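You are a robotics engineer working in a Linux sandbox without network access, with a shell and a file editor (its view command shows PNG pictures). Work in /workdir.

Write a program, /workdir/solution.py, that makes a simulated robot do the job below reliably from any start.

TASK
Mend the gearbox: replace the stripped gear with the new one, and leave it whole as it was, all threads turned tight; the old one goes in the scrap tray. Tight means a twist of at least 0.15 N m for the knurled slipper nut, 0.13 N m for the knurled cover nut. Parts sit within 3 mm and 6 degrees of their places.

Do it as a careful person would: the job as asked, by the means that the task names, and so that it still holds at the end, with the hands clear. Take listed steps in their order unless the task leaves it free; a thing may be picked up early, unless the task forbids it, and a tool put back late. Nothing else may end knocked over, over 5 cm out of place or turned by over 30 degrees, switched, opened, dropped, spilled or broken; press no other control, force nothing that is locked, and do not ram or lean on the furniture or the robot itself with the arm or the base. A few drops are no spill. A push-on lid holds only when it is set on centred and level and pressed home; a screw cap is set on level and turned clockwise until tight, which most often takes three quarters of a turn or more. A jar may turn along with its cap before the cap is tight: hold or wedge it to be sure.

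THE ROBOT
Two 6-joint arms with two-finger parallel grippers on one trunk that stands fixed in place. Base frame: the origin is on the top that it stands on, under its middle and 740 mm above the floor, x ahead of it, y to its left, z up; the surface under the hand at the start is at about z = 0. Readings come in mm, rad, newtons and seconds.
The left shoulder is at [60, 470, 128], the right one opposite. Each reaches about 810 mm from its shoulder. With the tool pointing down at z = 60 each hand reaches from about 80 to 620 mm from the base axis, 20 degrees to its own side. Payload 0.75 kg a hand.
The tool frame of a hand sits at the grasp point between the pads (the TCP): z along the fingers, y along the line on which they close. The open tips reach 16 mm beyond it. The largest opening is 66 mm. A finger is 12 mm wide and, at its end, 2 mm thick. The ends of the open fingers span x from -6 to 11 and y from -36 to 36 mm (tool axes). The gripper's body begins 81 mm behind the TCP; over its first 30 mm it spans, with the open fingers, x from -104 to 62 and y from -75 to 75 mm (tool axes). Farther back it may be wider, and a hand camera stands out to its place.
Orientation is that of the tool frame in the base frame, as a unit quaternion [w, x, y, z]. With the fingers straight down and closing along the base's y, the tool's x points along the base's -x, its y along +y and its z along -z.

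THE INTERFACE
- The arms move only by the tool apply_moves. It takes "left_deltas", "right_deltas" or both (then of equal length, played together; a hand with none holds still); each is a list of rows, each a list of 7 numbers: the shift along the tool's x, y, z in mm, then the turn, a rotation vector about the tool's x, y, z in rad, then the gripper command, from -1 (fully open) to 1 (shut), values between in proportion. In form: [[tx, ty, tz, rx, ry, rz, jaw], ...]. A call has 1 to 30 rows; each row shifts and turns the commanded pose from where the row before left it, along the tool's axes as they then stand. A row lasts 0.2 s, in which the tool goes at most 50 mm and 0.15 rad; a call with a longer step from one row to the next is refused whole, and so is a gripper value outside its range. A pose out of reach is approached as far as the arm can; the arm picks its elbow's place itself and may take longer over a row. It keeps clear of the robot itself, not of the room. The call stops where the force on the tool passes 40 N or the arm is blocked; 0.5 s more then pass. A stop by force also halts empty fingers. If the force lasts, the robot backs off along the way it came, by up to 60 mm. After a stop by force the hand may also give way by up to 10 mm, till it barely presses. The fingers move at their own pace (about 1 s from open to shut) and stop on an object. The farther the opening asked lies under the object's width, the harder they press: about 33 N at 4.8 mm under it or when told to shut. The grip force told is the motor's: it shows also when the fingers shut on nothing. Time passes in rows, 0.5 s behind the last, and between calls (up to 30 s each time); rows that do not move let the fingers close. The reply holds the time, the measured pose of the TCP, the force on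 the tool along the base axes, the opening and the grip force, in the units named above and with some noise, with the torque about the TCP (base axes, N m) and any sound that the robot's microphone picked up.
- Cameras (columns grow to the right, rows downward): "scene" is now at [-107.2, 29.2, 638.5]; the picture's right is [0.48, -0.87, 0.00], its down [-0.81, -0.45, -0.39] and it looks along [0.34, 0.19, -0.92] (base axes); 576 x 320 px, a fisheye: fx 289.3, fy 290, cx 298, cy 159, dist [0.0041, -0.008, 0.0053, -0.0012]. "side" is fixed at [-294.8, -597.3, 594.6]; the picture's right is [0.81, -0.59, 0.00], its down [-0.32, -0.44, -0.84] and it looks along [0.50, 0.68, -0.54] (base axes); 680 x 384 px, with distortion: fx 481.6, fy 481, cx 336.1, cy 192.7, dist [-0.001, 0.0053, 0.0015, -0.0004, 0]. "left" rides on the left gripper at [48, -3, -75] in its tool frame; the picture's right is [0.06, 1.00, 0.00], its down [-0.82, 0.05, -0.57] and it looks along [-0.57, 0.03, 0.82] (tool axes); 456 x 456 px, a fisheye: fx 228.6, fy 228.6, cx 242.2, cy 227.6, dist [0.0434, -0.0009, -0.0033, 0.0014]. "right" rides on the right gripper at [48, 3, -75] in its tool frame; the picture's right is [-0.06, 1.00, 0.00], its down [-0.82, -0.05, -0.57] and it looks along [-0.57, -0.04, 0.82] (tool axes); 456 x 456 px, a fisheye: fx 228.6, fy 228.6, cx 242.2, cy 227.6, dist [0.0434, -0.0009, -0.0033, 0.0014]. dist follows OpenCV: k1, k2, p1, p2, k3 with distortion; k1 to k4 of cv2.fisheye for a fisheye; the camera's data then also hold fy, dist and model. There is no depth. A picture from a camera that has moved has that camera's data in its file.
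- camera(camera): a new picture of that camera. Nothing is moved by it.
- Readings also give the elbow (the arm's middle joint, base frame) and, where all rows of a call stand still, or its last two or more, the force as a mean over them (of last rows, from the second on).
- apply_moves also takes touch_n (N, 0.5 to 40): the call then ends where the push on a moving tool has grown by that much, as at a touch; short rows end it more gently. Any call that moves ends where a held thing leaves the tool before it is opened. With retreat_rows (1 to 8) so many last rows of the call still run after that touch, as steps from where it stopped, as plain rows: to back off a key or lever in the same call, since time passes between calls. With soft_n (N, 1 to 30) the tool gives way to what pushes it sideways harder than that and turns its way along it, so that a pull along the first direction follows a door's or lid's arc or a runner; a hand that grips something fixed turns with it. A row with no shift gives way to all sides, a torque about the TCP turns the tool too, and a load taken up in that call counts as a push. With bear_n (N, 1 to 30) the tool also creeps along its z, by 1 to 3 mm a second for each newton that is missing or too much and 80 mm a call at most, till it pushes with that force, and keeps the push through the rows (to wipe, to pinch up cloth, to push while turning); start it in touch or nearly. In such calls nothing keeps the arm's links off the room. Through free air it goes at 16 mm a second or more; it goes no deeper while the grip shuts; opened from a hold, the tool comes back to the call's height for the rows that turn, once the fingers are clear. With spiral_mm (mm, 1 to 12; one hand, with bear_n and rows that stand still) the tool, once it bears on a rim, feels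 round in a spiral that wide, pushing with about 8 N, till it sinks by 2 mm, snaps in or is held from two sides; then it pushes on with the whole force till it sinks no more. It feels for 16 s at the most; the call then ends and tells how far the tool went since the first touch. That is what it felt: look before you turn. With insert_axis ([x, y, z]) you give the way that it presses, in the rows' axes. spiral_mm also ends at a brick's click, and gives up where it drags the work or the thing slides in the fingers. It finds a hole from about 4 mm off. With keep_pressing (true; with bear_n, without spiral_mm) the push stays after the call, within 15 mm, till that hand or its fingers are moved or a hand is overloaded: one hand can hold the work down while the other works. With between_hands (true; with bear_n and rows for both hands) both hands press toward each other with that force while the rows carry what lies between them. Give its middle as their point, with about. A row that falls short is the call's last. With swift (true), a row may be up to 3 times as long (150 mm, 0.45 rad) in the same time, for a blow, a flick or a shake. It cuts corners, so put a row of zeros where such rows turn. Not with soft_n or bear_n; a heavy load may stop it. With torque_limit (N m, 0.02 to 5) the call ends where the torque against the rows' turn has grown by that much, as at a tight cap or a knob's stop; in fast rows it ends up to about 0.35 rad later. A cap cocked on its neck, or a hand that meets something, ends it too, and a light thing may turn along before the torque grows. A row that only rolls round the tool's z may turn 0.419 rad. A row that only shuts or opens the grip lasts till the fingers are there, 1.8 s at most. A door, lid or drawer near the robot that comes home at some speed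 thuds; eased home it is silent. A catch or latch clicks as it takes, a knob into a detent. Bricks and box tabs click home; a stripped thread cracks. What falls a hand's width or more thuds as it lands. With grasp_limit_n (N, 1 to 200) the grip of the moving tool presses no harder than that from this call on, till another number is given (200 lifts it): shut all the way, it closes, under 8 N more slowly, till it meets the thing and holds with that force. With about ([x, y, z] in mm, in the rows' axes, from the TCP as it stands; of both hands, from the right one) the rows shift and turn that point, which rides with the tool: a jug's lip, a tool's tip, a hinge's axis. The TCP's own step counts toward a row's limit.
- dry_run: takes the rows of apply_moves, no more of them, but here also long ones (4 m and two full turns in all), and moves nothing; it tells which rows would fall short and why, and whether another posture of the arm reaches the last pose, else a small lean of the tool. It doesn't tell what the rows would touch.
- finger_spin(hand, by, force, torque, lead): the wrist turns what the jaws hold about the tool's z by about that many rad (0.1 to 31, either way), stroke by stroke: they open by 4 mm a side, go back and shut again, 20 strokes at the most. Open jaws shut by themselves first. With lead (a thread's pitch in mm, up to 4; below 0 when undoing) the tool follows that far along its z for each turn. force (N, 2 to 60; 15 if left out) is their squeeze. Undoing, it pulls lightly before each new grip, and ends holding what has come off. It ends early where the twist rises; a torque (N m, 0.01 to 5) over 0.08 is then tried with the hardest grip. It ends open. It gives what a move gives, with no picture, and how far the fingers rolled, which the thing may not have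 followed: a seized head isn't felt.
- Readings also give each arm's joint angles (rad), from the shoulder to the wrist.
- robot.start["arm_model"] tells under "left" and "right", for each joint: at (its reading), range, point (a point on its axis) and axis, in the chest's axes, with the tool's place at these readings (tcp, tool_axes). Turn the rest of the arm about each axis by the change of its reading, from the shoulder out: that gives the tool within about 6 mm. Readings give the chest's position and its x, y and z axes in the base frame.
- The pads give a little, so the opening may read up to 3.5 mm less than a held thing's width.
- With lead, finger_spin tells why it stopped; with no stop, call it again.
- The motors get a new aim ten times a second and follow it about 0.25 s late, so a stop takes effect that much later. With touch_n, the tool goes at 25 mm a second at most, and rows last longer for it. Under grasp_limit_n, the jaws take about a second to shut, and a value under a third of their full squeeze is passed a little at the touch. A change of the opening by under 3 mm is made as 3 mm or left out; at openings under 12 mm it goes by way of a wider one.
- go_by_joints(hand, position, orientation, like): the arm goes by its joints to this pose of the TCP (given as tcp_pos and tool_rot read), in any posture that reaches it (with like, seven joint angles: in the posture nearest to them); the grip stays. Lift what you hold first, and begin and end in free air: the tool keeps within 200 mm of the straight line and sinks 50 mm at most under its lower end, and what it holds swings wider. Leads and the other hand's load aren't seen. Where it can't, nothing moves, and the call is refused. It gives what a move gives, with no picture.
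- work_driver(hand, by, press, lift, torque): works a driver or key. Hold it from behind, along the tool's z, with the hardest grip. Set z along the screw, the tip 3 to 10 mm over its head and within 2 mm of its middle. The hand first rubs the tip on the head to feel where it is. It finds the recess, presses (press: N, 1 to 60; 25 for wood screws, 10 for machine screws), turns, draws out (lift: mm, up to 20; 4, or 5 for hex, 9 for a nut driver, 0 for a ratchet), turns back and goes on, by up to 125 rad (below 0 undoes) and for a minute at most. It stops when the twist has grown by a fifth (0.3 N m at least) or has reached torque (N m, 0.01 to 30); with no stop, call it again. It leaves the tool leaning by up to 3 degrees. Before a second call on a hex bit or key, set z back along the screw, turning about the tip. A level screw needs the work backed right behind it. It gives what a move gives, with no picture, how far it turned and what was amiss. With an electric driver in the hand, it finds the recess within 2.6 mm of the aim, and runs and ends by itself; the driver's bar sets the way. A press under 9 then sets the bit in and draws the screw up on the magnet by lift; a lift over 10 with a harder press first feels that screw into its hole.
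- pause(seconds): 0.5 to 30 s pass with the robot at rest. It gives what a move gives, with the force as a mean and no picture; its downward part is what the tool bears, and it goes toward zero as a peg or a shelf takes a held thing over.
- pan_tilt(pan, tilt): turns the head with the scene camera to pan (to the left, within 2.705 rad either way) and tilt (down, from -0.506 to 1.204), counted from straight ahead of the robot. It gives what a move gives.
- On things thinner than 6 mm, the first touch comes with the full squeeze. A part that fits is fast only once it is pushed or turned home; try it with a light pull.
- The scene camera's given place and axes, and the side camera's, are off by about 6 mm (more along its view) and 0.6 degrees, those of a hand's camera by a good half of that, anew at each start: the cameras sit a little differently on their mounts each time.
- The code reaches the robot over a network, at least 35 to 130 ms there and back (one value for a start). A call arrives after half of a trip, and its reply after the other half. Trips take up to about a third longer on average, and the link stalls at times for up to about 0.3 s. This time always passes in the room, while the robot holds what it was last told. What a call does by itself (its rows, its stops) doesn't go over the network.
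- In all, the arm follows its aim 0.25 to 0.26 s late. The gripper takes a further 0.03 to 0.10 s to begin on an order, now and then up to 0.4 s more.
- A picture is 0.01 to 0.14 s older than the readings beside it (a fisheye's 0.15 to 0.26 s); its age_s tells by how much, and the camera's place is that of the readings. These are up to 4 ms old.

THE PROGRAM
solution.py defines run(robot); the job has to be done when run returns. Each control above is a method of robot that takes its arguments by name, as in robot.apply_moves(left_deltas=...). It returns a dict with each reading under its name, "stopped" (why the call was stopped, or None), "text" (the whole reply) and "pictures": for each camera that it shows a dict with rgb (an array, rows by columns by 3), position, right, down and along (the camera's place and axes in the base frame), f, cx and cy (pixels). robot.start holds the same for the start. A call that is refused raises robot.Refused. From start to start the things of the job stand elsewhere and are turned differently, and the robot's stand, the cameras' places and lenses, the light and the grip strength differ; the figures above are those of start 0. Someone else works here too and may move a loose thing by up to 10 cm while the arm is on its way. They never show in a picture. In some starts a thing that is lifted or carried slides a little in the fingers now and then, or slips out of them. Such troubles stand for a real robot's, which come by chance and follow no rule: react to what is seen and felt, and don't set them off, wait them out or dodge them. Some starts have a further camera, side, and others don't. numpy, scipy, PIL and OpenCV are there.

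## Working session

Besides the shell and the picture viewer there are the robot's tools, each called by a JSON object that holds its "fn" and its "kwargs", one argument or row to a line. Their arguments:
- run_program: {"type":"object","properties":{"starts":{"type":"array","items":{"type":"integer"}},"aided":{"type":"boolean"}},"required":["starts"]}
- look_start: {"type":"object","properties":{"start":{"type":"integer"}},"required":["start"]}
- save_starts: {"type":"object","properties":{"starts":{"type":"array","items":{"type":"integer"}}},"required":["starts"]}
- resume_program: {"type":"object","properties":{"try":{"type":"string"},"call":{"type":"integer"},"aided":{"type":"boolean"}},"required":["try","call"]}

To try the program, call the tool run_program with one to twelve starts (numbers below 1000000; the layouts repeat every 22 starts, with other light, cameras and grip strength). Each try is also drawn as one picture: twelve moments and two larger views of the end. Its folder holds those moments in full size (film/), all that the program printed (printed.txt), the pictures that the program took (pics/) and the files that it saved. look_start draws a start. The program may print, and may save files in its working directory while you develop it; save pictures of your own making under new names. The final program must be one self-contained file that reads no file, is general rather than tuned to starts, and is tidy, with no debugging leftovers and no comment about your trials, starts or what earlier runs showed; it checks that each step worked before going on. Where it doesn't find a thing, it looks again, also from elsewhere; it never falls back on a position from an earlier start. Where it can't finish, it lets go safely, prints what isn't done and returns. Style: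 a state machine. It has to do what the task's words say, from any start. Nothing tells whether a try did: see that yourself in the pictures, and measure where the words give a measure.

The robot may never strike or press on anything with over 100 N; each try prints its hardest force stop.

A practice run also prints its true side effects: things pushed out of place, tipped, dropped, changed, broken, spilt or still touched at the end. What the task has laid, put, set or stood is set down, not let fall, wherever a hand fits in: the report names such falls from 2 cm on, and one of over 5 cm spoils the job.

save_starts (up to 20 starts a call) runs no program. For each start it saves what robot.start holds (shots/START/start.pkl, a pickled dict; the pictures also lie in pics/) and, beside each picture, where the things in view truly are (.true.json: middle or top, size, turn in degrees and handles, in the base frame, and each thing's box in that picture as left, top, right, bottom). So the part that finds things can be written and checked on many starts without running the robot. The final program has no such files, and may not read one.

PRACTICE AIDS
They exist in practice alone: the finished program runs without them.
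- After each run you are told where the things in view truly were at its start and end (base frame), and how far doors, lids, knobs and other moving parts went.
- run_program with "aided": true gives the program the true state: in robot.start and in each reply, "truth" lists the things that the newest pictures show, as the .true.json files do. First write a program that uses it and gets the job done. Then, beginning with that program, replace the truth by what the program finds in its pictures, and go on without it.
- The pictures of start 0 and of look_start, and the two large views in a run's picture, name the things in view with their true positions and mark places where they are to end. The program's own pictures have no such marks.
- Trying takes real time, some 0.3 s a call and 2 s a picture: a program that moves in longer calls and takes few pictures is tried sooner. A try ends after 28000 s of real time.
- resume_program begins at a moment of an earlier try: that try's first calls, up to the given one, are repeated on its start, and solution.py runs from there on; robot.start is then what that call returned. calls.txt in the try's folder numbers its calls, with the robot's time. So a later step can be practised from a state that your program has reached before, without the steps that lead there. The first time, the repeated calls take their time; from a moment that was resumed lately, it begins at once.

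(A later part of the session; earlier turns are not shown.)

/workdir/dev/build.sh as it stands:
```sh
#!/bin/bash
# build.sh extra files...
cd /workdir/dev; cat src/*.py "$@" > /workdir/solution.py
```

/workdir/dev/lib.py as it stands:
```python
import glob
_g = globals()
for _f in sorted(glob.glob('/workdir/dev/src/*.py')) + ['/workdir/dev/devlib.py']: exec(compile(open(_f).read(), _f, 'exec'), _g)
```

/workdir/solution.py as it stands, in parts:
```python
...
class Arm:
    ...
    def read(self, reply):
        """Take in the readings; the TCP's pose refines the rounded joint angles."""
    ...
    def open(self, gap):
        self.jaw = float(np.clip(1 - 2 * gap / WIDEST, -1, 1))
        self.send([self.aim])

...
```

```bash
cd /workdir/dev; cat src/60_plan.py; cat t_mock.py | head -150
```

```text
# ---------------------------------------------------------------- planning

# The yaw of a grip counts from the gearbox's. From there the hand can turn a nut clockwise by the span.
Grip = namedtuple('Grip', 'arm yaw lean span', defaults=[0.0])
LEANS = np.array([0, 3, -3, 6, -6, 9, -9, 12, -12, 15, -15, 19, -19, 24, -24, 29, -29, 35, -35]) * DEG
YAWS = np.array(sorted(range(-165, 181, 15), key=abs)) * DEG
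MOST_ROLL = 2.75
TRAVEL_HEIGHT = 155.0
LINK_RADIUS = 16.0
MAST = [Prism(circle(55, 16, count=12), 0, 60), Prism(circle(32, 0, count=12), 0, 330)]
ARM_FOOT = [Prism(circle(116, count=16), 0, 45)]
NEAREST_SPOT = 215.0    # from a shoulder; any nearer, the arm is too stiff to feel the table
SLABS = {'gearbox': [Prism(rectangle(175, 101, x=-3), 0, 10)], 'board': [Prism(rectangle(181, 121), 0, 14)],
         'tray': [Prism(rectangle(150, 110), 0, 28)]}
TRAY_WALLS = ([Prism(rectangle(3, 110, x=x), 0, 28) for x in (-73.5, 73.5)]
              + [Prism(rectangle(150, 3, y=y), 0, 28) for y in (-53.5, 53.5)])
HAND_BODY = np.vstack([np.mgrid[-107:60:10j, -75:75:9j, -97:-127:2j].reshape(3, -1).T,
                       np.mgrid[25:65:3j, -22:22:3j, -76:-76:1j].reshape(3, -1).T])


def hand_points(gap):
    """Points on the outside of the hand, from the fingertips."""
    fingers = [(x, side * (gap / 2 + 2 + 0.44 * up), -up) for up in (0, 6, 12, 20, 28, 36, 50, 65, 80)
               for x in (4.85 + 0.2 * up, 0, -4.85 - 0.36 * up) for side in (1, -1)]
    return np.vstack([fingers, HAND_BODY])


def outline_points(part):
    return np.vstack([np.c_[prism.points, np.full(len(prism.points), z)]
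                      for prism in part.model[:2] for z in (prism.foot, prism.top)])


def distances(points, things):
    """How far each point is from the nearest of the things, each a model and its pose."""
    return np.min([prism.distance(place.inv()(points)) for model, place in things for prism in model], 0)


def clearance(points, things):
    return distances(points, things).min()


class Bench:
    """Where the things stand, and which grips, ways and free spots that leaves."""

    def __init__(self, arms, parts):
        self.arms, self.parts, self.places = arms, parts, {}
        self.shunned = []       # spots where something was in the way

    def mount(self, part, z=None):
        """The part's pose on its shaft or stud, with its foot at a height or where it now is."""
        return self.places['gearbox'] * Pose((part.x, 0, part.seat + part.rise if z is None else z))

    def in_tray(self, pose):
        return np.all(np.abs(self.places['tray'].inv()(pose.p)) < (50, 30, 12))

    def taken(self, point):
        """Whether one of the loose parts lies at the point."""
        return any(part.where == 'loose' and length(part.pose.p - point) < 10 for part in self.parts)

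    def shuns(self, point):
        return any(length(spot.p - point) < 65 for spot in self.shunned)

    def mounted(self, but=None):
        return [(part.model, self.mount(part)) for part in self.parts if part.where == 'mounted' and part is not but]

    def gearbox_model(self):
        """The gearbox with the large parts that are now on it."""
        cover = self.parts[1]
        return THINGS['gearbox'] if cover.where == 'mounted' else CASE + FITTINGS

    def tall(self):
        return [(LEAFLET, self.places['leaflet']), (MAST, Pose())]

    def things(self, but=None, on=None):
        """All that stands on the table, but one part and the thing that it lies on."""
        things = [(model, self.places[name]) for name, model in SLABS.items() if name != on]
        things += [(TRAY_WALLS, self.places['tray'])]
        things += [(part.model, part.pose) for part in self.parts if part.where == 'loose' and part is not but]
        things += [(ARM_FOOT, Pose.upright(*arm.shoulder[:2])) for arm in self.arms]
        return things + [(CASE[1:] + FITTINGS, self.places['gearbox'])] + self.mounted(but) + self.tall()

    def support(self, point):
        """The name and the height of what a part lies on at a point."""
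        for name, z in (('tray', TRAY_FLOOR), ('board', BOARD_TOP), ('gearbox', 12.0)):
            if clearance(np.array([[*point[:2], 1]]), [(SLABS[name], self.places[name])]) < 0:
                return name, z
        return 'table', 0.0

    def links_clear(self, arm, path, room):
        """Whether the arm's links keep off the leaflet along a path of joint readings."""
        return clearance(np.vstack([arm.links(q) for q in path]), self.tall()[:1]) > room

    def suits(self, arm, pose, gap, things, room, spare=6.0):
        """Whether the hand gets to the pose with room to spare."""
        if arm.spare(pose) < spare or abs(arm.roll(pose)) > MOST_ROLL:
            return False
        points = pose(hand_points(gap))
        if clearance(points, things) < room or clearance(points, self.tall()) < 15:
            return False
        q = arm.solve(pose)
        return q is not None and self.links_clear(arm, [q], LINK_RADIUS + 10)

    def route(self, arm, target, height, part=None):
        """Joint readings that lead to the target: up to the height at least, across and down.

        The hand crosses on a line; where the wrist cannot follow that, the arm swings by its joints.
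        """
        points = hand_points(arm.gap)
        if part is not None:
            points = np.vstack([points, part.held(outline_points(part))])

        def room(path, things):
            return clearance(np.vstack([arm.pose_at(q)(points) for q in path]), things)
        for swings, z, detour in product((False, True), (height, 200, 250, 295), (False, True)):
            z = max(z, height)
            stops = [arm.at_height(max(z, arm.pose.p[2] - 60)), arm.at_height(max(z, target.p[2]), target)]
            if detour:
                between = (stops[0].p + stops[1].p) / 2 - 60 * self.places['leaflet'].R[:, 1]
                stops.insert(1, Pose(between, grip_axes(arm.bearing(between) + arm.roll(target))))
            with suppress(Trouble):
                path = arm.track(arm.line(stops[:1], 30), arm.q)
                if swings:
                    across = arm.swing(stops[1:], path[-1])
                else:
                    across = arm.track(arm.line(stops[1:], 30, stops[0]), path[-1])
                path += across + arm.track(arm.line([target], 30, stops[-1]), across[-1])
                if (room(path, self.tall()) > 8 and self.links_clear(arm, path, LINK_RADIUS + 2)
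                        and (not swings or room(across, self.things()) > 8)):
                    return path
        raise Trouble(f'the {arm.side} hand has no free way to {np.round(target.p)}')

    def beside(self, part):
        """What the fingers have to keep off when they are on the part in the gearbox."""
        if part.x:
            return [([self.parts[1].model[1]], self.mount(self.parts[1], self.parts[1].seat))]
        return [(FITTINGS[1:], self.places['gearbox'])]

    def viewpoint(self, arm, point, z, yaw=0.0, lean=0.0):
        """A pose of the hand at a height, as nearly over the point as is safe."""
        axes, shifts = grip_axes(arm.bearing(point) + yaw, lean), np.mgrid[-240:241:12, -240:241:12].reshape(2, -1).T
        for shift in sorted(shifts, key=length):
            pose = Pose([*(point[:2] + shift), z], axes)
            if self.suits(arm, pose, WIDEST, self.things(), 30, 20):
                return pose
        raise Trouble(f'the {arm.side} hand cannot look at {np.round(point)}')

    def stroke(self, part, arm, lean):
        """The grip at the counterclockwise end of the longest span through which the hand can turn a nut."""
        best, run = Grip(arm, 0, lean), 0
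        for yaw in arm.bearing(self.mount(part).p) + np.arange(0.05 - MOST_ROLL, MOST_ROLL, 0.1):
            pose = part.grasp(self.mount(part, part.seat), yaw, lean)
            fits = (arm.spare(pose.shifted(UP * (part.clear - part.seat))) > 0
                    and self.suits(arm, pose, part.opening, self.beside(part), 1.5))
            run = run + 1 if fits else 0
            if 0.1 * (run - 1) > best.span:
                best = Grip(arm, yaw - self.places['gearbox'].yaw, lean, 0.1 * (run - 1))
        return best

    def strokes(self, part, working):
        """Grips that turn the nut, the best first: a long span and little lean."""
        def cost(grip):
            return 0.13 * abs(grip.lean) / DEG + 0.4 * (grip.arm is not working) + max(0, 3.5 - grip.span)
        found = []
        for lean in LEANS:
            found += [grip for grip in (self.stroke(part, arm, lean) for arm in self.arms) if grip.span > 0.65]
            found.sort(key=cost)
            while found and cost(found[0]) <= 0.13 * abs(lean) / DEG:
                yield found.pop(0)
        yield from found

    def mount_grips(self, part, working):
        """Grips that lift the part off the gearbox or set it on, the best first."""
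        box, options = self.places['gearbox'], []
        for arm, lean, yaw in product(self.arms, LEANS, YAWS):
            poses = [part.grasp(self.mount(part, z), box.yaw + yaw, lean) for z in (part.seat, part.clear)]
            spare = min(arm.spare(pose) for pose in poses)
            if spare > 6 and (part.round or abs(np.cos(yaw)) < 0.72):
                cost = abs(lean) / DEG + 2.5 * (arm is not working) + 0.2 * max(0, 16 - spare)
                cost += 1.5 * (1 - np.cos(yaw)) if part.round else 10 * np.cos(yaw) ** 2
                cost += 3 * max(0, abs(arm.roll(poses[0])) - 2)
                options.append((cost, Grip(arm, yaw, lean), poses))
        for _, grip, poses in sorted(options, key=lambda option: option[0]):
            if all(self.suits(grip.arm, pose, part.opening, self.beside(part), 3) for pose in poses):
                yield grip

    def table_yaw(self, part, at, grip, rooms=(14, 6, 2), spare=6.0):
        """The hand's yaw at which the grip takes the part where it stands, with the most room; or None."""
        arm, things = grip.arm, self.things(part, self.support(at.p)[0])
        yaws = arm.bearing(at.p) + YAWS[:-1] if part.round else [at.yaw + grip.yaw]
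        for room, yaw in product(rooms, yaws):
            pose = part.grasp(at, yaw, grip.lean)
            if (arm.spare(pose.shifted(UP * (part.clear - at.p[2]))) > spare
                    and self.suits(arm, pose, part.opening, things, room, spare)):
                return yaw
        return None

    def grips(self, part, at, working):
        """Grips on the part where it stands at a pose, or in the gearbox without one; the best first."""
        if at is None:
            return (self.strokes if part.thread else self.mount_grips)(part, working)
        arms = sorted(self.arms, key=lambda arm: arm is not working)
        options = (Grip(arm, yaw, lean) for lean, arm, yaw in product(LEANS, arms, YAWS[:1] if part.round else YAWS))
        return (grip for grip in options if self.table_yaw(part, at, grip) is not None)

    def free_spot(self, part, grips):
        """The nearest pose on the table where the part is clear of all else and in reach of the grips, or None.

        The thin disc goes on the pressure plate's hub if it can: there the fingers get well down over its rim.
        """
        plate, disc = self.parts[5:7]
        if part is disc and plate.where == 'loose':
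            hub = plate.pose.shifted(UP * PLATE_HUB)
            if all(self.table_yaw(part, hub, grip, [6]) is not None for grip in grips) and not self.shuns(hub.p):
                return hub
        box, things, outline = self.places['gearbox'], self.things(part), outline_points(part)
        spots = np.mgrid[110:521:14, -364:365:14, 0:1].reshape(3, -1).T
        leaflet = self.places['leaflet'].inv()(spots)
        spots = spots[(leaflet[:, 1] < -100) | (np.abs(leaflet[:, 0]) > 230) & (leaflet[:, 1] < 40)]
        spots = spots[distances(spots + UP, things) > 20 + min(part.radius, 33)]
        spots = [spot for spot in spots if not self.shuns(spot)
                 and all(length((spot - arm.shoulder)[:2]) > NEAREST_SPOT for arm in self.arms)]
        for spot in sorted(spots, key=lambda spot: length(spot - box.p) + 0.3 * length(spot - grips[0].arm.shoulder)):
            for yaw in [0] if part.round else box.yaw + np.array([0, 1, -1, 2, -2, 3, -3, 4]) * 45 * DEG:
                at = Pose.upright(*spot, yaw)
                if (clearance(at(outline), things) > 20
                        and all(self.table_yaw(part, at, grip, [10], 15) is not None for grip in grips)):
                    return at
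        return None

    def in_the_tray(self):
        return self.places['tray'].shifted(UP * TRAY_FLOOR)

    def plan(self, part, goal, working):
        """The grip that takes the part toward its goal and, if it has to stop on the table, the one that goes on."""
        source = part.pose if part.where == 'loose' else None
        target = self.in_the_tray() if goal == 'tray' else None
        if goal == 'table':
            pairs = ((grip, grip) for grip in self.grips(part, source, working))
        else:
            first, second = (source, target) if source is None else (target, source)
            for grip in self.grips(part, first, working):
                if self.table_yaw(part, second, grip) is not None:
                    return grip, None
            pairs = product(*(islice(self.grips(part, at, working), 8) for at in (source, target)))
        tried = set()
        for pair in pairs:
            kind = tuple((grip.arm, grip.lean, part.round or grip.yaw) for grip in pair)
            if kind not in tried and self.free_spot(part, pair):
                return pair
            tried.add(kind)
        raise Trouble('no hand can take it there')
exec(open('lib.py').read())
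import json, sys, traceback
class R:
    class Refused(Exception): pass
class MArm(Arm):
    def follow(s, path, free=True, **o):
        q0 = s.q; s.q = np.array(path[-1]); s.robot.rows += len(path) + 6; J = s.robot.job; p = J.part
        for q in path:
            c = clearance(s.pose_at(q)(hand_points(s.gap)), [(LEAFLET, s.robot.places['leaflet']), (MAST, Pose())]); s.robot.near = min(s.robot.near, c)
        if o.get('torque_limit') and p.rise < 1: return False
        return True
    def press(s, d):
        J = s.robot.job; p = J.part; z = s.pose.p[2]
        if d > 0:
            if p.where != "held": d = min(d, z - p.ledge - (p.pose if p.where == "loose" else J.bench.mount(p)).p[2]); s.q = s.track([s.pose.shifted(-UP * d)], s.q)[0]; return d
            floor = p.seat + p.rise if length((s.pose.p - J.bench.mount(p).p)[:2]) < 20 else 11.2 if p.name[0] == 'f' and length((s.pose.p - J.parts[5].pose.p)[:2]) < 9 else J.bench.support(s.pose.p)[1]
            d = min(d, J.foot(p) - floor)
        elif p.rise < p.free_rise - .01: d = 0
        s.borne = 0
        s.q = s.track([s.pose.shifted(-UP * d)], s.q)[0]; s.robot.rows += 8; return d
    def centre(s, t, w): s.robot.rows += 10
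    def open(s, g): s.gap = g; s.jaw = -1; s.robot.rows += 6
    def shut(s, f=0): s.gap = s.robot.job.part.width; s.jaw = 1; s.borne = 0; s.twist = .3; s.robot.rows += 6
    def wring(s, a, c): yield from [.3] * 16
    def look(s): s.robot.pics += 1
Arm = MArm
class MS:
    def __init__(s, a, p, m): s.places = p
    def add(s, a, sh): return True
    def refine(s): return 0
Survey = MS; fit_fingers = lambda a, b: b
class MJob(Job):
    def overview(s): return dict(s.robot.places)
    def sight_gearbox(s, sh, p=None): pass
    def sight_tray(s, sh): pass
    def sight_loose(s, p, sh): s.arm.look()
    def sight_held(s, sh, p): pass
    def seen_rise(s, sh, p): return 0
    def find(s): s.part.where, s.part.pose = 'loose', s.robot.new; return 'decide'
    def take_hold(s, p, at, t): Job.take_hold(s, p, at, t); s.robot.out += f' {p.grip.arm.side[0]}{p.grip.lean / DEG:.0f}/{p.grip.yaw / DEG:.0f}' + (f'[{p.grip.span:.1f}]' if p.thread else '')
    def set_down(s):
        r = Job.set_down(s); s.robot.out += f'({s.part.pose.p[0]:.0f},{s.part.pose.p[1]:.0f})'; return r
    def finish(s): s.travel(s.arm.rest)
for i in (map(int, sys.argv[1:]) if sys.argv[1:] else range(22)):
    T = {t['name']: t for f in glob.glob(f'/workdir/shots/{i}/pics/*.true.json') for t in json.load(open(f))['things'] if 'centre' in t}
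    r = R(); r.start = pickle.load(open(f'/workdir/shots/{i}/start.pkl', 'rb')); r.rows = r.pics = 0; r.near = 999; r.out = ''
    r.places = dict(gearbox=tpose(T['gearbox case'], 3), board=tpose(T['ribbed board']), tray=tpose(T['scrap tray']), leaflet=tpose(T['leaflet'])); r.new = Pose([*T['new gear']['centre'][:2], 6])
    t0 = time.time(); r.job = J = MJob(r); J.run()
    print(i, r.out, f'| {r.rows * .2:.0f}s {r.pics}pics near {r.near:.0f} cpu {time.time() - t0:.0f}', flush=True)
```

```bash
cd /workdir/dev; export OMP_NUM_THREADS=1; timeout 200 python t_mock.py 1 4 7 2>&1 | cut -c1-400 | head -20; cat harness.py | head -120
```

```text
1 (236,-84) l0/90(264,238)(222,308) l0/0(278,308) l0/0(250,350) l0/0(334,322) l0/0(334,322) r3/45(180,-191) l0/0 l0/0 l0/0 l0/0 l0/0 l0/185[5.4] l0/90 r0/331[5.4] | 1104s 136pics near 20 cpu 8
4 (264,-140) r0/90(306,-196)(292,-70) r0/-60(292,-28) r0/-60(292,-280) r0/-60(250,-364) r0/-60(250,-364) r0/-60(193,-251) l-6/-30 r0/-60 r0/-60 r0/-60 r0/-60 r0/343[5.4] r0/90 r3/184[2.6] | 1243s 151pics near 18 cpu 9
7 (390,70) r-6/-75(348,-196)(418,-182) r-6/0(460,-168) r-6/0(502,-140) r-6/0(488,-210) r-6/-15(488,-210) l24/-15(354,211) r-6/-15 r-6/-15 r-6/0 r-6/0 r-6/0 r-6/4[2.0] r-6/-75 l-12/-116[2.0] | 1521s 180pics near 41 cpu 10


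# ---- development harness
import glob, sys, traceback
TN = {'cover nut': 'knurled cover nut', 'cover': 'clutch cover', 'slipper nut': 'knurled slipper nut', 'collar': 'spring collar', 'spring': 'slipper spring'}
H = type('H', (), dict(fits=[], tag='', job=None, f=None, notes=[]))
def L(*a):
    print(f'{H.robot.n:4d}', *a, file=H.f, flush=True)
def now(): return next(r['time'] for _, _, r in H.robot.log[::-1] if 'time' in r)
def r1(v): return '[' + ' '.join(f'{x:.1f}' for x in np.ravel(v)) + ']'
def tru(name):
    t = H.robot.truth.get(TN.get(name, name))
    return f"T{[round(v) for v in t['centre'][:2]]} y{t['yaw']:.0f} t{t.get('tilt')} z{t.get('foot_top_z')}" if t else ''
def wrapm(cls, name, after, before=None):
    old = getattr(cls, name)
    def new(s, *a, **k):
        tag, H.tag = H.tag, name; n0 = len(H.fits); b = before(s, *a, **k) if before else None
        try: r = old(s, *a, **k)
        except Exception as e:
            L('    !', name, e, [(f['good'], f['count']) for f in H.fits[n0:]][:8]); raise
        finally: H.tag = tag
        try: after(s, r, b, H.fits[n0:], *a, **k)
        except Exception as e: L('    LOGERR', name, repr(e))
        return r
    setattr(cls, name, new)
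_Fit = Fit.__init__
def _fit(s, shot, model, guess, spread, others=(), reaches=(6, 4, 2.5, 2)):
    _Fit(s, shot, model, guess, spread, others, reaches)
    if hasattr(shot, 'n'): H.fits.append(dict(n=shot.n, side=shot.side, gap=shot.gap, mount=shot.mount, q=shot.q, tag=H.tag, camera=shot.camera, model=model, guess=guess, spread=spread, others=others, reaches=reaches, pose=s.pose, good=s.good, count=s.count, part=H.job.part and H.job.part.name, truth=dict(H.robot.truth)))
Fit.__init__ = _fit
def _look(a, shot, b, fits):
    shot.n, shot.side, shot.gap, shot.mount, shot.q = H.robot.n, a.side, a.gap, a.mount, a.q.copy()
wrapm(Arm, 'look', _look)
gc = lambda fits: ' '.join(f"{f['good']}/{f['count']}" for f in fits)
D6 = np.array([1, 1, 1, 57.3, 57.3, 57.3])
wrapm(Job, 'sight_gearbox', lambda s, r, b, f, *a: L('    box', gc(f), r1((b.step_to(s.bench.places['gearbox']) * D6)[[0, 1, 5]]), f"z{s.bench.places['gearbox'].p[2]:.1f}", tru('gearbox case')[:18]), lambda s, *a: s.bench.places['gearbox'])
wrapm(Job, 'sight_tray', lambda s, r, b, f, *a: L('    tray', gc(f), r1((b.step_to(s.bench.places['tray']) * D6)[[0, 1, 5]])), lambda s, *a: s.bench.places['tray'])
wrapm(Job, 'sight_loose', lambda s, r, b, f, p, sh: L('    loose', gc(f), r1((b.step_to(p.pose) * D6)[[0, 1, 5]]), r1(p.pose.p), tru(p.name)), lambda s, p, sh: p.pose)
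wrapm(Job, 'sight_held', lambda s, r, b, f, sh, p: L('    held', gc(f), r1(b.step_to(p.held)[:3]), r1(p.held.p), f"tilt {max(f, key=lambda f: f['good'])['pose'].tilt / DEG:.1f} gap {s.arm.gap} foot {s.foot(p):.1f}", 'ASKEW' * bool(p.askew), tru(p.name)), lambda s, sh, p: p.held)
wrapm(Job, 'seen_rise', lambda s, r, b, f, sh, p: L('    rise', gc(f), r if r is None else round(r, 1), tru(p.name)))
wrapm(Job, 'turn_nut', lambda s, r, b, f, p, a, *x, **k: L(f'    turn {r:.2f} rise {p.rise:.2f} twist {s.arm.twist:.2f} gap {s.arm.gap} grip {s.arm.reply[s.arm.side + "_finger_force"]}', s.arm.reply[s.arm.side + '_force'], 'stall' * bool(s.arm.stalled)))
wrapm(Job, 'grasp', lambda s, r, b, f, p, t, *a: L('    grasp felt', round(r, 1), 'miss', r1((t.step_to(s.arm.pose) * D6)), 'gap', s.arm.gap, s.arm.reply[s.arm.side + '_finger_force']))
_wring = Arm.wring
def _w(a, *x):
    out = []
    try:
        for t in _wring(a, *x): out.append(t); yield t
    finally:
        L('    wring', np.round(out, 2), 'gap', a.gap); H.best = max([H.best] + list(np.convolve([0, 0] + out, np.ones(3) / 3, 'valid')))
Arm.wring = _w; H.best = 0
def _tg(s, r, b, f, p):
    L('    tighten', r, round(H.best, 3), tru(p.name), tru('gearbox case')); H.notes.append(f'{p.name[:3]} {H.best:.2f}'); H.best = 0
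wrapm(Job, 'tighten', _tg)
def _press(a, r, b, f, d):
    p = H.job.held_part(); x = ''
    if p: x = f'foot {H.job.foot(p):.1f} off ' + r1((a.pose * p.held).p[:2] - H.job.bench.mount(p).p[:2])
    L(f'    press {d:.1f} -> {r:.1f}', x, a.reply[a.side + '_force'])
wrapm(Arm, 'press', _press)
def _tint(s, r, b, f, ch, t):
    if H.job.ck[0] == 'find' and not r: return
    e = s.edges; seen = e.shot.colour((e.found - e.normals * (3 + e.slack[:, None]))[s.backed & (e.channels == ch)]); t = np.array(t)
    L('      tint', seen, round(off_tint(seen, t), 3))
wrapm(Fit, 'has_tint', _tint)
wrapm(Survey, 'add', lambda s, r, b, f, a, sh: L('    view', a.side, gc(f), r1(a.offset / DEG)))
wrapm(Survey, 'refine', lambda s, r, b, f: L('    refine', round(r, 2), [r1(a.offset / DEG) for a in s.arms]))
def _state(name):
    old = getattr(Job, name)
    def new(s):
        if name != 'decide':
            p = s.part; L(f'== {name}', p and p.name, f't={now():.0f}')
            if not H.depth:
                s.ck = (name, H.robot.n); os.makedirs('ck', exist_ok=True)
                for a in s.arms: a.reply = {k: v for k, v in a.reply.items() if k != 'pictures'}
                tr_, s.trouble = s.trouble, (Moved('x') if isinstance(s.trouble, Moved) else None)
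                dump(s, f'ck/{H.robot.n:04d}_{name}.pkl'); s.trouble = tr_
        H.depth += 1
        try: return old(s)
        except Trouble as e: L('  TROUBLE', e); raise
        finally:
            H.depth -= 1; p = s.part
            if name in ('unscrew', 'take_off', 'pick_up') and p.grip: L('    grip', p.grip.arm.side, r1([p.grip.yaw / DEG, p.grip.lean / DEG, p.grip.span]), 'onward', bool(p.onward))
            if name == 'survey' and H.robot.truth:
                for k, n, dx in (('gearbox', 'gearbox case', 3), ('board', 'ribbed board', 0), ('tray', 'scrap tray', 0), ('leaflet', 'leaflet', 0)):
                    if n in H.robot.truth and k in s.bench.places: L('   ', k, r1((tpose(H.robot.truth[n], dx).step_to(s.bench.places[k]) * D6)[[0, 1, 5]]))
            if name != 'decide':
                dump(H.fits, 'fits.pkl')
                if name in STOP_AFTER or (name, p and p.name) in STOP_AFTER: raise SystemExit
    setattr(Job, name, new)
STOP_AFTER = ()
for _n in 'survey look_round decide unscrew take_off set_down find pick_up put_on screw_on inspect finish recover give_up'.split(): _state(_n)
def run(robot):
    H.robot = robot = Proxy(robot); H.f = open('log.txt', 'w'); H.depth = 0; state = 'survey'; t0 = time.process_time()
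    if robot.start['time'] > 0:
        H.job = job = undump(RESUME, robot); state, robot.n = job.ck
        for a in job.arms: a.read(robot.start)
        fresh = {p.name: p for p in make_parts()}
        for p in job.parts:
            for k in ('model', 'width', 'pinch', 'ledge', 'face', 'seat', 'tint', 'gates', 'thread'): setattr(p, k, getattr(fresh[p.name], k))
    else: H.job = job = Job(robot)
    try: job.run(state)
    except SystemExit: pass
    except Exception: print(traceback.format_exc()[-120:]); L(traceback.format_exc())
    pickle.dump(robot.log[1:], open('calls.pkl', 'wb'))
    print('END', robot.n, 'calls', round(now()), 's, cpu', round(time.process_time() - t0), H.notes)
```

```bash
cd /workdir/dev; cat src/30_vision.py
```

```text
# ---------------------------------------------------------------- pictures

BLEED = 0.7     # pixels
FINGER = np.array([[12.4, 18.6, -38], [4.85, 2, 0], [4.85, 0, 0], [-4.85, 0, 0], [-21.6, 4.6, -46]])


def finger_outline(gap, side):
    return (FINGER + (0, gap / 2, 0)) * (1, side, 1)


def off_tint(rgb, tint):
    """How far colours are from a tint, which strong light makes paler."""
    seen, own = rgb / np.sum(rgb, -1, keepdims=True) - 1 / 3, np.divide(tint, sum(tint)) - 1 / 3
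    share = np.clip(seen @ own / (own @ own), 0.6, 1.4)
    return np.linalg.norm(seen - np.multiply.outer(share, own), axis=-1)


class Shot:
    """A picture, with the camera's pose and colour channels in which the things stand out."""

    def __init__(self, picture):
        self.rgb = picture['rgb']
        self.focal = np.array([picture['f'], picture.get('fy', picture['f'])])
        self.centre = np.array([picture['cx'], picture['cy']])
        self.dist = picture['dist']
        axes = np.array([picture['right'], picture['down'], picture['along']], float).T
        self.camera = Pose(picture['position'], nearest_rotation(axes))
        self.size = np.array(self.rgb.shape[1::-1])
        self.masked = np.zeros(self.rgb.shape[:2], np.uint8)
        self.channels = {}

    def channel(self, name):
        if name.startswith('not '):
            return -self.channel(name[4:])
        if name not in self.channels:
            r, g, b = np.moveaxis(self.rgb.astype(np.float32), 2, 0)
            grey = (r + g + b) / 3
            self.channels[name] = {
                'R': lambda: np.log(r + 30), 'G': lambda: np.log(g + 30), 'B': lambda: np.log(b + 30),
                'light': lambda: np.log(grey + 12),
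                'dark': lambda: -np.log(grey + 12),
                'black': lambda: -grey / 100,
                'blue': lambda: (b - r) / (grey + 25),
                'yellow': lambda: (r - b) / (grey + 25) * 1.3,
                'red': lambda: (r - g) / (grey + 25),
                'green': lambda: (g - (r + b) / 2) / (grey + 25) * 1.5}[name]()
        return self.channels[name]

    def slopes(self, name):
        if (name, 'slopes') not in self.channels:
            clear = self.masked == 0
            clear[[0, -1]] = clear[:, [0, -1]] = False
            self.channels[name, 'slopes'] = [gaussian_filter(self.channel(name), 1.6, order=order) * clear
                                             for order in ((0, 1), (1, 0))]
        return self.channels[name, 'slopes']

    def colour(self, pixels):
        """The median colour at those of the pixels that are in view."""
        index = np.round(pixels[self.shows(pixels)]).astype(int)
        return np.median(self.rgb[index[:, 1], index[:, 0]], 0) + 1.0 if len(index) else np.ones(3)

    def lens(self, points):
        """Pixels of points given in the camera's axes."""
        radius = np.hypot(points[..., 0], points[..., 1]) + 1e-9
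        angle = np.arctan2(radius, points[..., 2])
        bent = angle * np.polyval([*self.dist[::-1], 1], angle ** 2)
        return points[..., :2] * (bent / radius)[..., None] * self.focal + self.centre

    def project(self, points):
        return self.lens(self.camera.inv()(points))

    def mask_hand(self, mount, gap):
        """Mask what the fingers and the lens's rim hide."""
        width, height = self.size
        rows, columns = np.mgrid[:height, :width]
        masked = (np.hypot(columns - self.centre[0], rows - self.centre[1]) > 255) | (rows > 385)
        masked = masked.astype(np.uint8)
        for side, border in ((-1, 0), (1, width)):
            corners = finger_outline(gap, side)
            corners[4] += (corners[4] - corners[3]) * 0.15
            dense = np.vstack([np.linspace(a, b, 6) for a, b in zip(corners, corners[1:])])
            line = self.lens(mount.inv()(dense))
            polygon = np.vstack([[border, line[0, 1] - 10], line, [line[-1, 0], height], [border, height]])
            cv2.fillPoly(masked, [np.round(polygon).astype(np.int32)], 1)
        self.masked = cv2.dilate(masked, cv2.getStructuringElement(cv2.MORPH_ELLIPSE, (7, 7)))

    def shows(self, pixels):
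        inside = np.all((pixels > 5) & (pixels < self.size - 6), axis=-1)
        index = np.clip(np.round(pixels).astype(int), 0, self.size - 1)
        return inside & (self.masked[index[..., 1], index[..., 0]] == 0)

    def find_edges(self, channel, pixels, normals, reach):
        """The steepest fall of the channel along each normal: its pixel and a weight."""
        reach = np.reshape(reach, (-1, 1))
        steps = np.arange(-np.ceil(reach.max()) - 2, np.ceil(reach.max()) + 2.01, 0.5)
        across = normals[:, ::-1] * (-1, 1)
        grid = (pixels[:, None, None] + normals[:, None, None] * steps[:, None, None]
                + across[:, None, None] * np.array([-1.2, 0, 1.2])[:, None])
        falls = []
        for name in ('R', 'G', 'B') if channel == 'any' else (channel,):
            values = map_coordinates(self.channel(name), [grid[..., 1], grid[..., 0]], order=1, mode='nearest')
            falls.append(-2 * gaussian_filter1d(values.mean(2), 1.6, axis=1, order=1, mode='nearest'))
        fall = np.sqrt(np.mean(np.square(falls), 0)) if channel == 'any' else falls[0]
        peak = (fall >= np.roll(fall, 1, 1)) & (fall >= np.roll(fall, -1, 1)) & (np.abs(steps) <= reach)
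        score = np.minimum(fall, 0.25) * peak * np.exp(-0.6 * (steps / reach) ** 2)
        best, row = np.clip(score.argmax(1), 1, len(steps) - 2), np.arange(len(pixels))
        before, top, after = fall[row, best - 1], fall[row, best], fall[row, best + 1]
        finer = np.clip(0.5 * (before - after) / np.minimum(before - 2 * top + after, -1e-9), -1, 1)
        found = pixels + normals * (steps[best] + finer / 2)[:, None]
        return found, np.clip((top - 0.012) / 0.04, 0, 1) * peak[row, best]


class Prism:
    """An upright convex piece of a thing. Its rim is looked for as a fall of one channel outward.

    rim: 'outline' (far top and near foot), 'top', 'far', 'near' or None. A hole hides nothing.
    rough: how far teeth or coils stray from the rim.
    """

    def __init__(self, outline, foot, top, channel=None, rim=None, solid=True, rough=0.0):
        self.points, self.normals = outline
        self.foot, self.top, self.channel, self.rim, self.solid, self.rough = foot, top, channel, rim, solid, rough
        self.faces = np.vstack([np.c_[self.normals, np.zeros(len(self.normals))], UP, -UP])
        self.depths = np.r_[(self.points * self.normals).sum(1), top, -foot]

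    def edge(self, eye):
        """Rim points that are seen from the eye, their outward normals and their tangents."""
        near = ((eye[:2] - self.points) * self.normals).sum(1) > 0
        z = np.where(near & (self.rim != 'top'), self.foot, self.top)
        keep = {'far': ~near, 'near': near}.get(self.rim, np.ones(len(z), bool))
        return np.c_[self.points, z][keep], self.faces[:-2][keep], np.cross(UP, self.faces[:-2][keep])

    def distance(self, points):
        return (points @ self.faces.T - self.depths).max(-1)

    def hides(self, eye, points, margin):
        room = self.depths + margin - self.faces @ eye
        rate = (points - eye) @ self.faces.T
        with np.errstate(all='ignore'):
            at = room / rate
        enter = np.maximum(np.where(rate < 0, at, 0).max(1), 0)
        leave = np.where(rate > 0, at, 1).min(1)
        return enter < np.minimum(leave, 1 - (2 * margin + 0.5) / np.linalg.norm(points - eye, axis=1))


class Easel(Prism):
    """The leaflet: a sheet that leans back from the front edge of its base, which shows from behind."""

    def __init__(self, from_behind=False, width=420.0, depth=193.0, height=265.0, lean=30 * DEG):
        super().__init__(rectangle(width, depth), 0, height, 'any' if from_behind else 'light', 'outline')
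        side, back, slope = np.eye(3)[0], np.eye(3)[1], np.array([0, np.sin(lean), np.cos(lean)])
        front, up = -back * depth / 2, slope * height / slope[2]
        across, along = np.linspace(-0.47, 0.47, 20)[:, None] * width * side, np.linspace(0.05, 0.95, 12)[:, None]
        runs = [(front + across, -slope, side), (front + up + across, slope, side)]
        runs += [(front + along * up + out * width / 2, out, slope) for out in (side, -side)]
        if from_behind:
            runs += [(across - front, back, side)]
            runs += [(front + along * depth * back + out * width / 2, out, back) for out in (side, -side)]
        self.border = [np.vstack([np.broadcast_to(run[i], run[0].shape) for run in runs]) for i in range(3)]
        face = np.cross(side, slope)
        self.faces, self.depths = np.vstack([self.faces, face]), np.r_[self.depths, face @ front]

    def edge(self, eye):
        return self.border


def circle(radius, x=0.0, y=0.0, count=36):
    around = (np.arange(count) + 0.5) * 2 * np.pi / count
    normals = np.c_[np.cos(around), np.sin(around)]
    return normals * radius + (x, y), normals


def rectangle(length, width, corner=0.0, x=0.0, y=0.0):
    points, normals = [], []
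    for side in (1, -1):
        for along in np.linspace(-0.47, 0.47, 16):
            points.append((along * (length - 2 * corner), side * width / 2))
            normals.append((0.0, side))
        for along in np.linspace(-0.45, 0.45, 10):
            points.append((side * length / 2, along * (width - 2 * corner)))
            normals.append((side, 0.0))
    return np.add(points, (x, y)), np.array(normals)


def egg(x0, r0, x1, r1):
    """The hull of two circles on the x axis."""
    split = np.arccos((r0 - r1) / (x1 - x0))
    large, small = np.linspace(split, 2 * np.pi - split, 26), np.linspace(-split, split, 10)
    around = np.r_[large, small, [split] * 9, [-split] * 9]
    share = np.r_[[0] * 26, [1] * 10, np.linspace(0.1, 0.9, 9), np.linspace(0.1, 0.9, 9)]
    normals = np.c_[np.cos(around), np.sin(around)]
    return normals * (r0 + (r1 - r0) * share)[:, None] + np.c_[x0 + (x1 - x0) * share, 0 * share], normals


def hidden(shot, points, things):
    """Which of the points lie behind one of the things, each a model and its pose."""
    behind = np.zeros(len(points), bool)
    for model, place in things:
        back = place.inv()
        for prism in model:
            if prism.solid:
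                behind |= prism.hides(back(shot.camera.p), back(points), 1.2)
    return behind


class Edges:
    """Rim points of a model as a shot should show them, and where it does show them."""

    def __init__(self, shot, model, pose, others=()):
        self.shot = shot
        to_camera = shot.camera.inv() * pose
        eye = to_camera.inv().p
        found, channels, rough = [np.zeros((3, 0, 3))], [], []
        for prism in model:
            if prism.rim is None:
                continue
            edge = np.array(prism.edge(eye))
            seen = shot.shows(shot.lens(to_camera(edge[0])))
            for other in model:
                if other is not prism and other.solid and seen.any():
                    seen &= ~other.hides(eye, edge[0], 0.6)
            found.append(edge[:, seen & ~hidden(shot, pose(edge[0]), others)])
            channels += [prism.channel] * found[-1].shape[1]
            rough += [prism.rough] * found[-1].shape[1]
        (self.points, outward, tangents), self.channels = np.concatenate(found, 1), np.array(channels)
        self.pixels = shot.lens(to_camera(self.points))
        along = shot.lens(to_camera(self.points + 0.2 * tangents)) - self.pixels
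        out = shot.lens(to_camera(self.points + 0.2 * outward)) - self.pixels
        self.normals = along[:, ::-1] * (1, -1) / np.linalg.norm(along, axis=1)[:, None]
        scale = (self.normals * out).sum(1) / 0.2
        self.normals *= np.sign(scale)[:, None]
        self.slack = np.abs(scale) * rough
        self.found, self.weights = self.pixels.copy(), np.zeros(len(self.points))

    def match(self, reach):
        for channel in set(self.channels):
            own = self.channels == channel
            self.found[own], self.weights[own] = self.shot.find_edges(
                channel, self.pixels[own], self.normals[own], reach + self.slack[own])
        return self

    def misses(self, to_camera):
        return ((self.shot.lens(to_camera(self.points)) - self.found) * self.normals).sum(1)

    def scores(self, pixels):
        """How well the picture's edges back each of many sets of pixels for the points."""
        index = np.clip(np.round(pixels).astype(int), 0, self.shot.size - 1)
        total = np.zeros(len(pixels))
        for channel in set(self.channels):
            own = self.channels == channel
            x, y = index[:, own, 0], index[:, own, 1]
            dx, dy = self.shot.slopes('light' if channel == 'any' else channel)
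            fall = -dx[y, x] * self.normals[own, 0] - dy[y, x] * self.normals[own, 1]
            total += np.clip(np.abs(fall) if channel == 'any' else fall, 0, 0.06).sum(1)
        return total


class Fit:
    """The pose of a model that best matches a shot, near a guess.

    spread: how far each of the six freedoms may be off the guess (mm, rad; in the base axes).
    A seventh freedom is how far a camera lets colours bleed over their rims.
    """

    def __init__(self, shot, model, guess, spread, others=(), reaches=(6, 4, 2.5, 2)):
        def misses(x):
            return edges.misses(back * guess.nudged(x[:6] * spread)) + x[6] * bleed

        state, back = np.zeros(7), shot.camera.inv()
        self.guess, self.pose, self.good, self.count, self.strain = guess, guess, 0, 0, 0.0
        for reach in reaches:
            edges = self.edges = Edges(shot, model, self.pose, others).match(reach)
            if len(edges.points) < 6:
                return
            bleed = BLEED * np.isin(edges.channels, ('blue', 'yellow', 'red', 'green'))
            for _ in range(4):
                miss = misses(state)
                slope = np.stack([(misses(state + unit) - miss) / 1e-3 for unit in np.eye(7) * 1e-3], 1)
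                scatter = 0.25 * reach + edges.slack / 2
                weight = edges.weights / (scatter ** 2 + miss ** 2) / 4
                information = slope.T @ (slope * weight[:, None]) + np.eye(7)
                state = state - np.linalg.solve(information, slope.T @ (weight * miss) + state)
            self.pose = guess.nudged(state[:6] * spread)
        self.backed = (np.abs(misses(state)) < 0.9 + edges.slack) & (edges.weights > 0.3)
        self.good, self.count, self.strain = int(self.backed.sum()), len(edges.points), state @ state

    @property
    def share(self):
        return self.good / max(self.count, 1)

    def has_tint(self, channel, tint):
        """Whether the picture has that colour just inside the rims that were found in the channel."""
        edges = self.edges
        inside = edges.found - edges.normals * (3 + edges.slack[:, None])
        return off_tint(edges.shot.colour(inside[self.backed & (edges.channels == channel)]), tint) < 0.09


def search(shot, model, guesses, shift, step, others=(), count=1):
    """The best few poses on a level grid about each of the guesses."""
    shifts = np.arange(-(shift // step), shift // step + 1) * step
    shifts = np.array([(x, y, 0) for x in shifts for y in shifts])
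    scores = np.zeros((len(guesses), len(shifts)))
    for guess, row in zip(guesses, scores):
        edges = Edges(shot, model, guess, others)
        row += edges.scores(shot.project(guess(edges.points) + shifts[:, None]))
    places, best = np.array([guess.p for guess in guesses])[:, None] + shifts, []
    for _ in range(count):
        i, j = np.unravel_index(scores.argmax(), scores.shape)
        best.append(guesses[i].shifted(shifts[j]))
        scores[np.linalg.norm(places - places[i, j], axis=-1) < 4 * step] = -1
    return best


def locate(shot, model, guesses, shift, spread, others=()):
    """The fit from the first of the guesses, unless a search within the shift of them all finds a better one."""
    fit = Fit(shot, model, guesses[0], spread, others)
    if fit.share > 0.8:
        return fit
    found = Fit(shot, model, search(shot, model, guesses, shift, max(1, shift / 8), others)[0], spread, others)
    return found if found.good > fit.good + 2 else fit


def angles(span, step):
    """Angles of up to span degrees either way, the smallest first."""
    return np.array(sorted(np.arange(-(span // step), span // step + 1) * step * DEG, key=abs))


def turns(pose, span, step):
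    return [pose.turned(angle, pose.p) for angle in angles(span, step)]


def fit_fingers(shots, mount):
    """The camera's pose from the fingertips, by the fingers' outlines in shots with their gaps."""
    spread = np.array([4, 4, 5] + [0.35 * DEG] * 3)

    def samples(gap):
        points, tangents = [], []
        for side in (1, -1):
            corners = finger_outline(gap, side)
            for i, shares in ((0, np.linspace(0.2, 0.9, 10)), (2, np.linspace(0.25, 0.8, 5)),
                              (3, np.linspace(0.06, 1, 14))):
                run = corners[i + 1] - corners[i]
                points.append(corners[i] + run * shares[:, None])
                tangents.append(np.tile(run * side, (len(shares), 1)))
        return np.vstack(points), np.vstack(tangents)

    def outline(shot, gap, camera):
        points, tangents = samples(gap)
        pixels = shot.lens(camera.inv()(points))
        along = shot.lens(camera.inv()(points + 0.01 * tangents)) - pixels
        return points, pixels, along[:, ::-1] * (-1, 1) / np.linalg.norm(along, axis=1)[:, None]

    grid = np.mgrid[-8:8.1:1, -8:8.1:1, -14:14.1:2].reshape(3, -1).T @ mount.R.T
    total = 0
    for shot, gap in shots[:3]:
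        points, _, normals = outline(shot, gap, mount)
        pixels = shot.lens(mount.inv()(points - grid[:, None]))
        dark = shot.channel('black')
        inner, outer = (map_coordinates(dark, (pixels + s * normals)[..., ::-1].transpose(2, 0, 1), order=1)
                        for s in (-2, 2))
        total = total + np.clip(inner - outer, 0, 0.5).sum(1)
    state = np.r_[grid[total.argmax()], 0, 0, 0] / spread
    for reach in (4, 2, 2):
        matches = []
        for shot, gap in shots:
            points, pixels, normals = outline(shot, gap, mount.nudged(state * spread))
            matches.append((shot, points, normals, *shot.find_edges('black', pixels, normals, reach)))

        def misses(x):
            back = mount.nudged(x * spread).inv()
            return np.concatenate([((shot.lens(back(points)) - found) * normals).sum(1) * weights
                                   for shot, points, normals, found, weights in matches] + [0.3 * x])
        state = least_squares(misses, state, loss='cauchy', f_scale=0.25 * reach).x
    return mount.nudged(state * spread)
```

```bash
cd /workdir/dev; sed -i "s/for k in ('model', 'width', /for k in ('opening', 'model', 'width', /" harness.py; ./build.sh devlib.py harness.py; python -c "import ast;ast.parse(open('/workdir/solution.py').read())"; cp -r src src_042; cat fs0.py
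```

```text
exec(open('/workdir/dev/fv.py').read().split("if __name__")[0])
from multiprocessing import Pool
def edge(self, eye):
    near = ((eye[:2] - self.points) * self.normals).sum(1) > 0
    low, high = (self.foot, self.top) if eye[2] > self.foot else (self.top, self.foot)
    z = np.where(near & (self.rim != 'top'), low, high)
    keep = {'far': ~near, 'near': near}.get(self.rim, np.ones(len(z), bool))
    return np.c_[self.points, z][keep], self.faces[:-2][keep], np.cross(UP, self.faces[:-2][keep])
Prism.edge = edge
class Drum(Prism):
    def edge(self, eye):
        points, normals, tangents = super().edge(eye)
        if length(eye[:2]) < 1.2 * abs(eye[2]):
            return points, normals, tangents
        side = np.cross(UP, eye) / length(eye[:2])
        upper = points[:, 2:] > self.foot
        flanks = [(out * self.depths[0] + UP * z, out, UP) for out in (side, -side) for z in np.linspace(1, self.top - 1, 5)]
        ends = np.where(upper, points, points - UP * (self.foot - .5)), normals + UP * (2 * upper - 1), tangents
        return [np.vstack(pair) for pair in zip(ends, zip(*flanks))]
def parts():
    P = make_parts()
    for p in P:
        if p.model[0].rim == 'outline': p.model[0].__class__ = Drum
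    return P
def stances(part):
    tilts = np.arange(0, 91 if part.model[0].rim == 'outline' else 181, 30) * DEG
    out = []
    for tilt in tilts:
        for az in np.linspace(0, 2 * np.pi, int(1.01 + 9 * np.sin(tilt)), endpoint=False):
            R = rot(UP * az) @ rot((0, tilt, 0)); pts = outline_points(part) @ R.T
            out.append(Pose([*-pts.mean(0)[:2], -min(0, pts[:, 2].min())], R))
    return out
def candidates(shot, part, bench, near, span, others, count):
    cells = near[:2] + np.mgrid[-span:span + 1:40, -span:span + 1:40].reshape(2, -1).T
    floors = [(x, y, bench.support((x, y))[1]) for x, y in cells]
    floors += [(x, y, z) for x, y in cells for z in range(45, 140, 22) if clearance(np.array([[x, y, z - 15]]), bench.top) < 35]
    S = stances(part)
    found = search(shot, part.model, [s.shifted(f) for f in np.array(floors) for s in S], 20, 2.5, others, count=count)
    return [Fit(shot, part.model, g, [4, 4, 6, .2, .2, .2], others) for g in found]
def setup(D):
    P = parts(); b = Bench([], P); b.places = D['places']
    for p in P:
        p.where = 'mounted' if p.name in D['mounted'] else 'loose' if p.name in D['loose'] else 'lost'; p.pose = D['loose'].get(p.name)
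    part = next(p for p in P if p.name == D['part']); part.where = 'lost'
    b.top = [(CASE[1:] + FITTINGS, b.places['gearbox'])] + b.mounted()
    return b, part, b.top + b.tall() + [(p.model, p.pose) for p in P if p.where == 'loose']
def mid(part, pose): return pose(UP * max(m.top for m in part.model) / 2)
def one(a):
    run, i = a; D = undump(f'/workdir/runs/{run}/drops.pkl')[i]; b, part, others = setup(D); c = np.array(D['truth']['centre']); out = []; t0 = time.time()
    for s in D['shots'][:3]:
        sh = shot_of(run, s); fits = candidates(sh, part, b, D['last'], 160, others, 10)
        fits = sorted([f for f in fits if part.shows_in(f, .5)], key=lambda f: -(f.good - f.count / 2 - f.strain))
        ok = [length(sh.project(mid(part, f.pose)[None])[0] - sh.project(c[None])[0]) < 8 for f in fits]
        if True in ok: f = fits[ok.index(True)]; out.append(f'#{ok.index(True)} {f.share:.2f} dz{mid(part, f.pose)[2] - c[2]:.0f} t{np.arccos(f.pose.R[2, 2]) / DEG:.0f}')
        else: out.append(('-' if sh.shows(sh.project(c[None]))[0] else 'x') + ''.join(f' f{f.share:.2f}' for f in fits[:1]))
    return f"{D['part'][:9]:9} {run[9:]}.{i} t{D['truth']['tilt']} z{c[2]:.0f} d{length((c - D['last'])[:2]):.0f}: " + ' | '.join(out), time.time() - t0
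if __name__ == '__main__':
    jobs = [(os.path.basename(d), i) for d in sorted(glob.glob('/workdir/runs/038_*')) for i, D in enumerate(undump(d + '/drops.pkl')) if D['part'] != 'cover' and D['truth']['centre'][2] > 0 and (D['truth']['tilt'] > 5 or D['truth']['foot_top_z'][0] > 14)]
    with Pool(2) as p: R = p.map(one, jobs, 1)
    for r, t in sorted(R): print(r)
    print(np.mean([t for _, t in R]))
```

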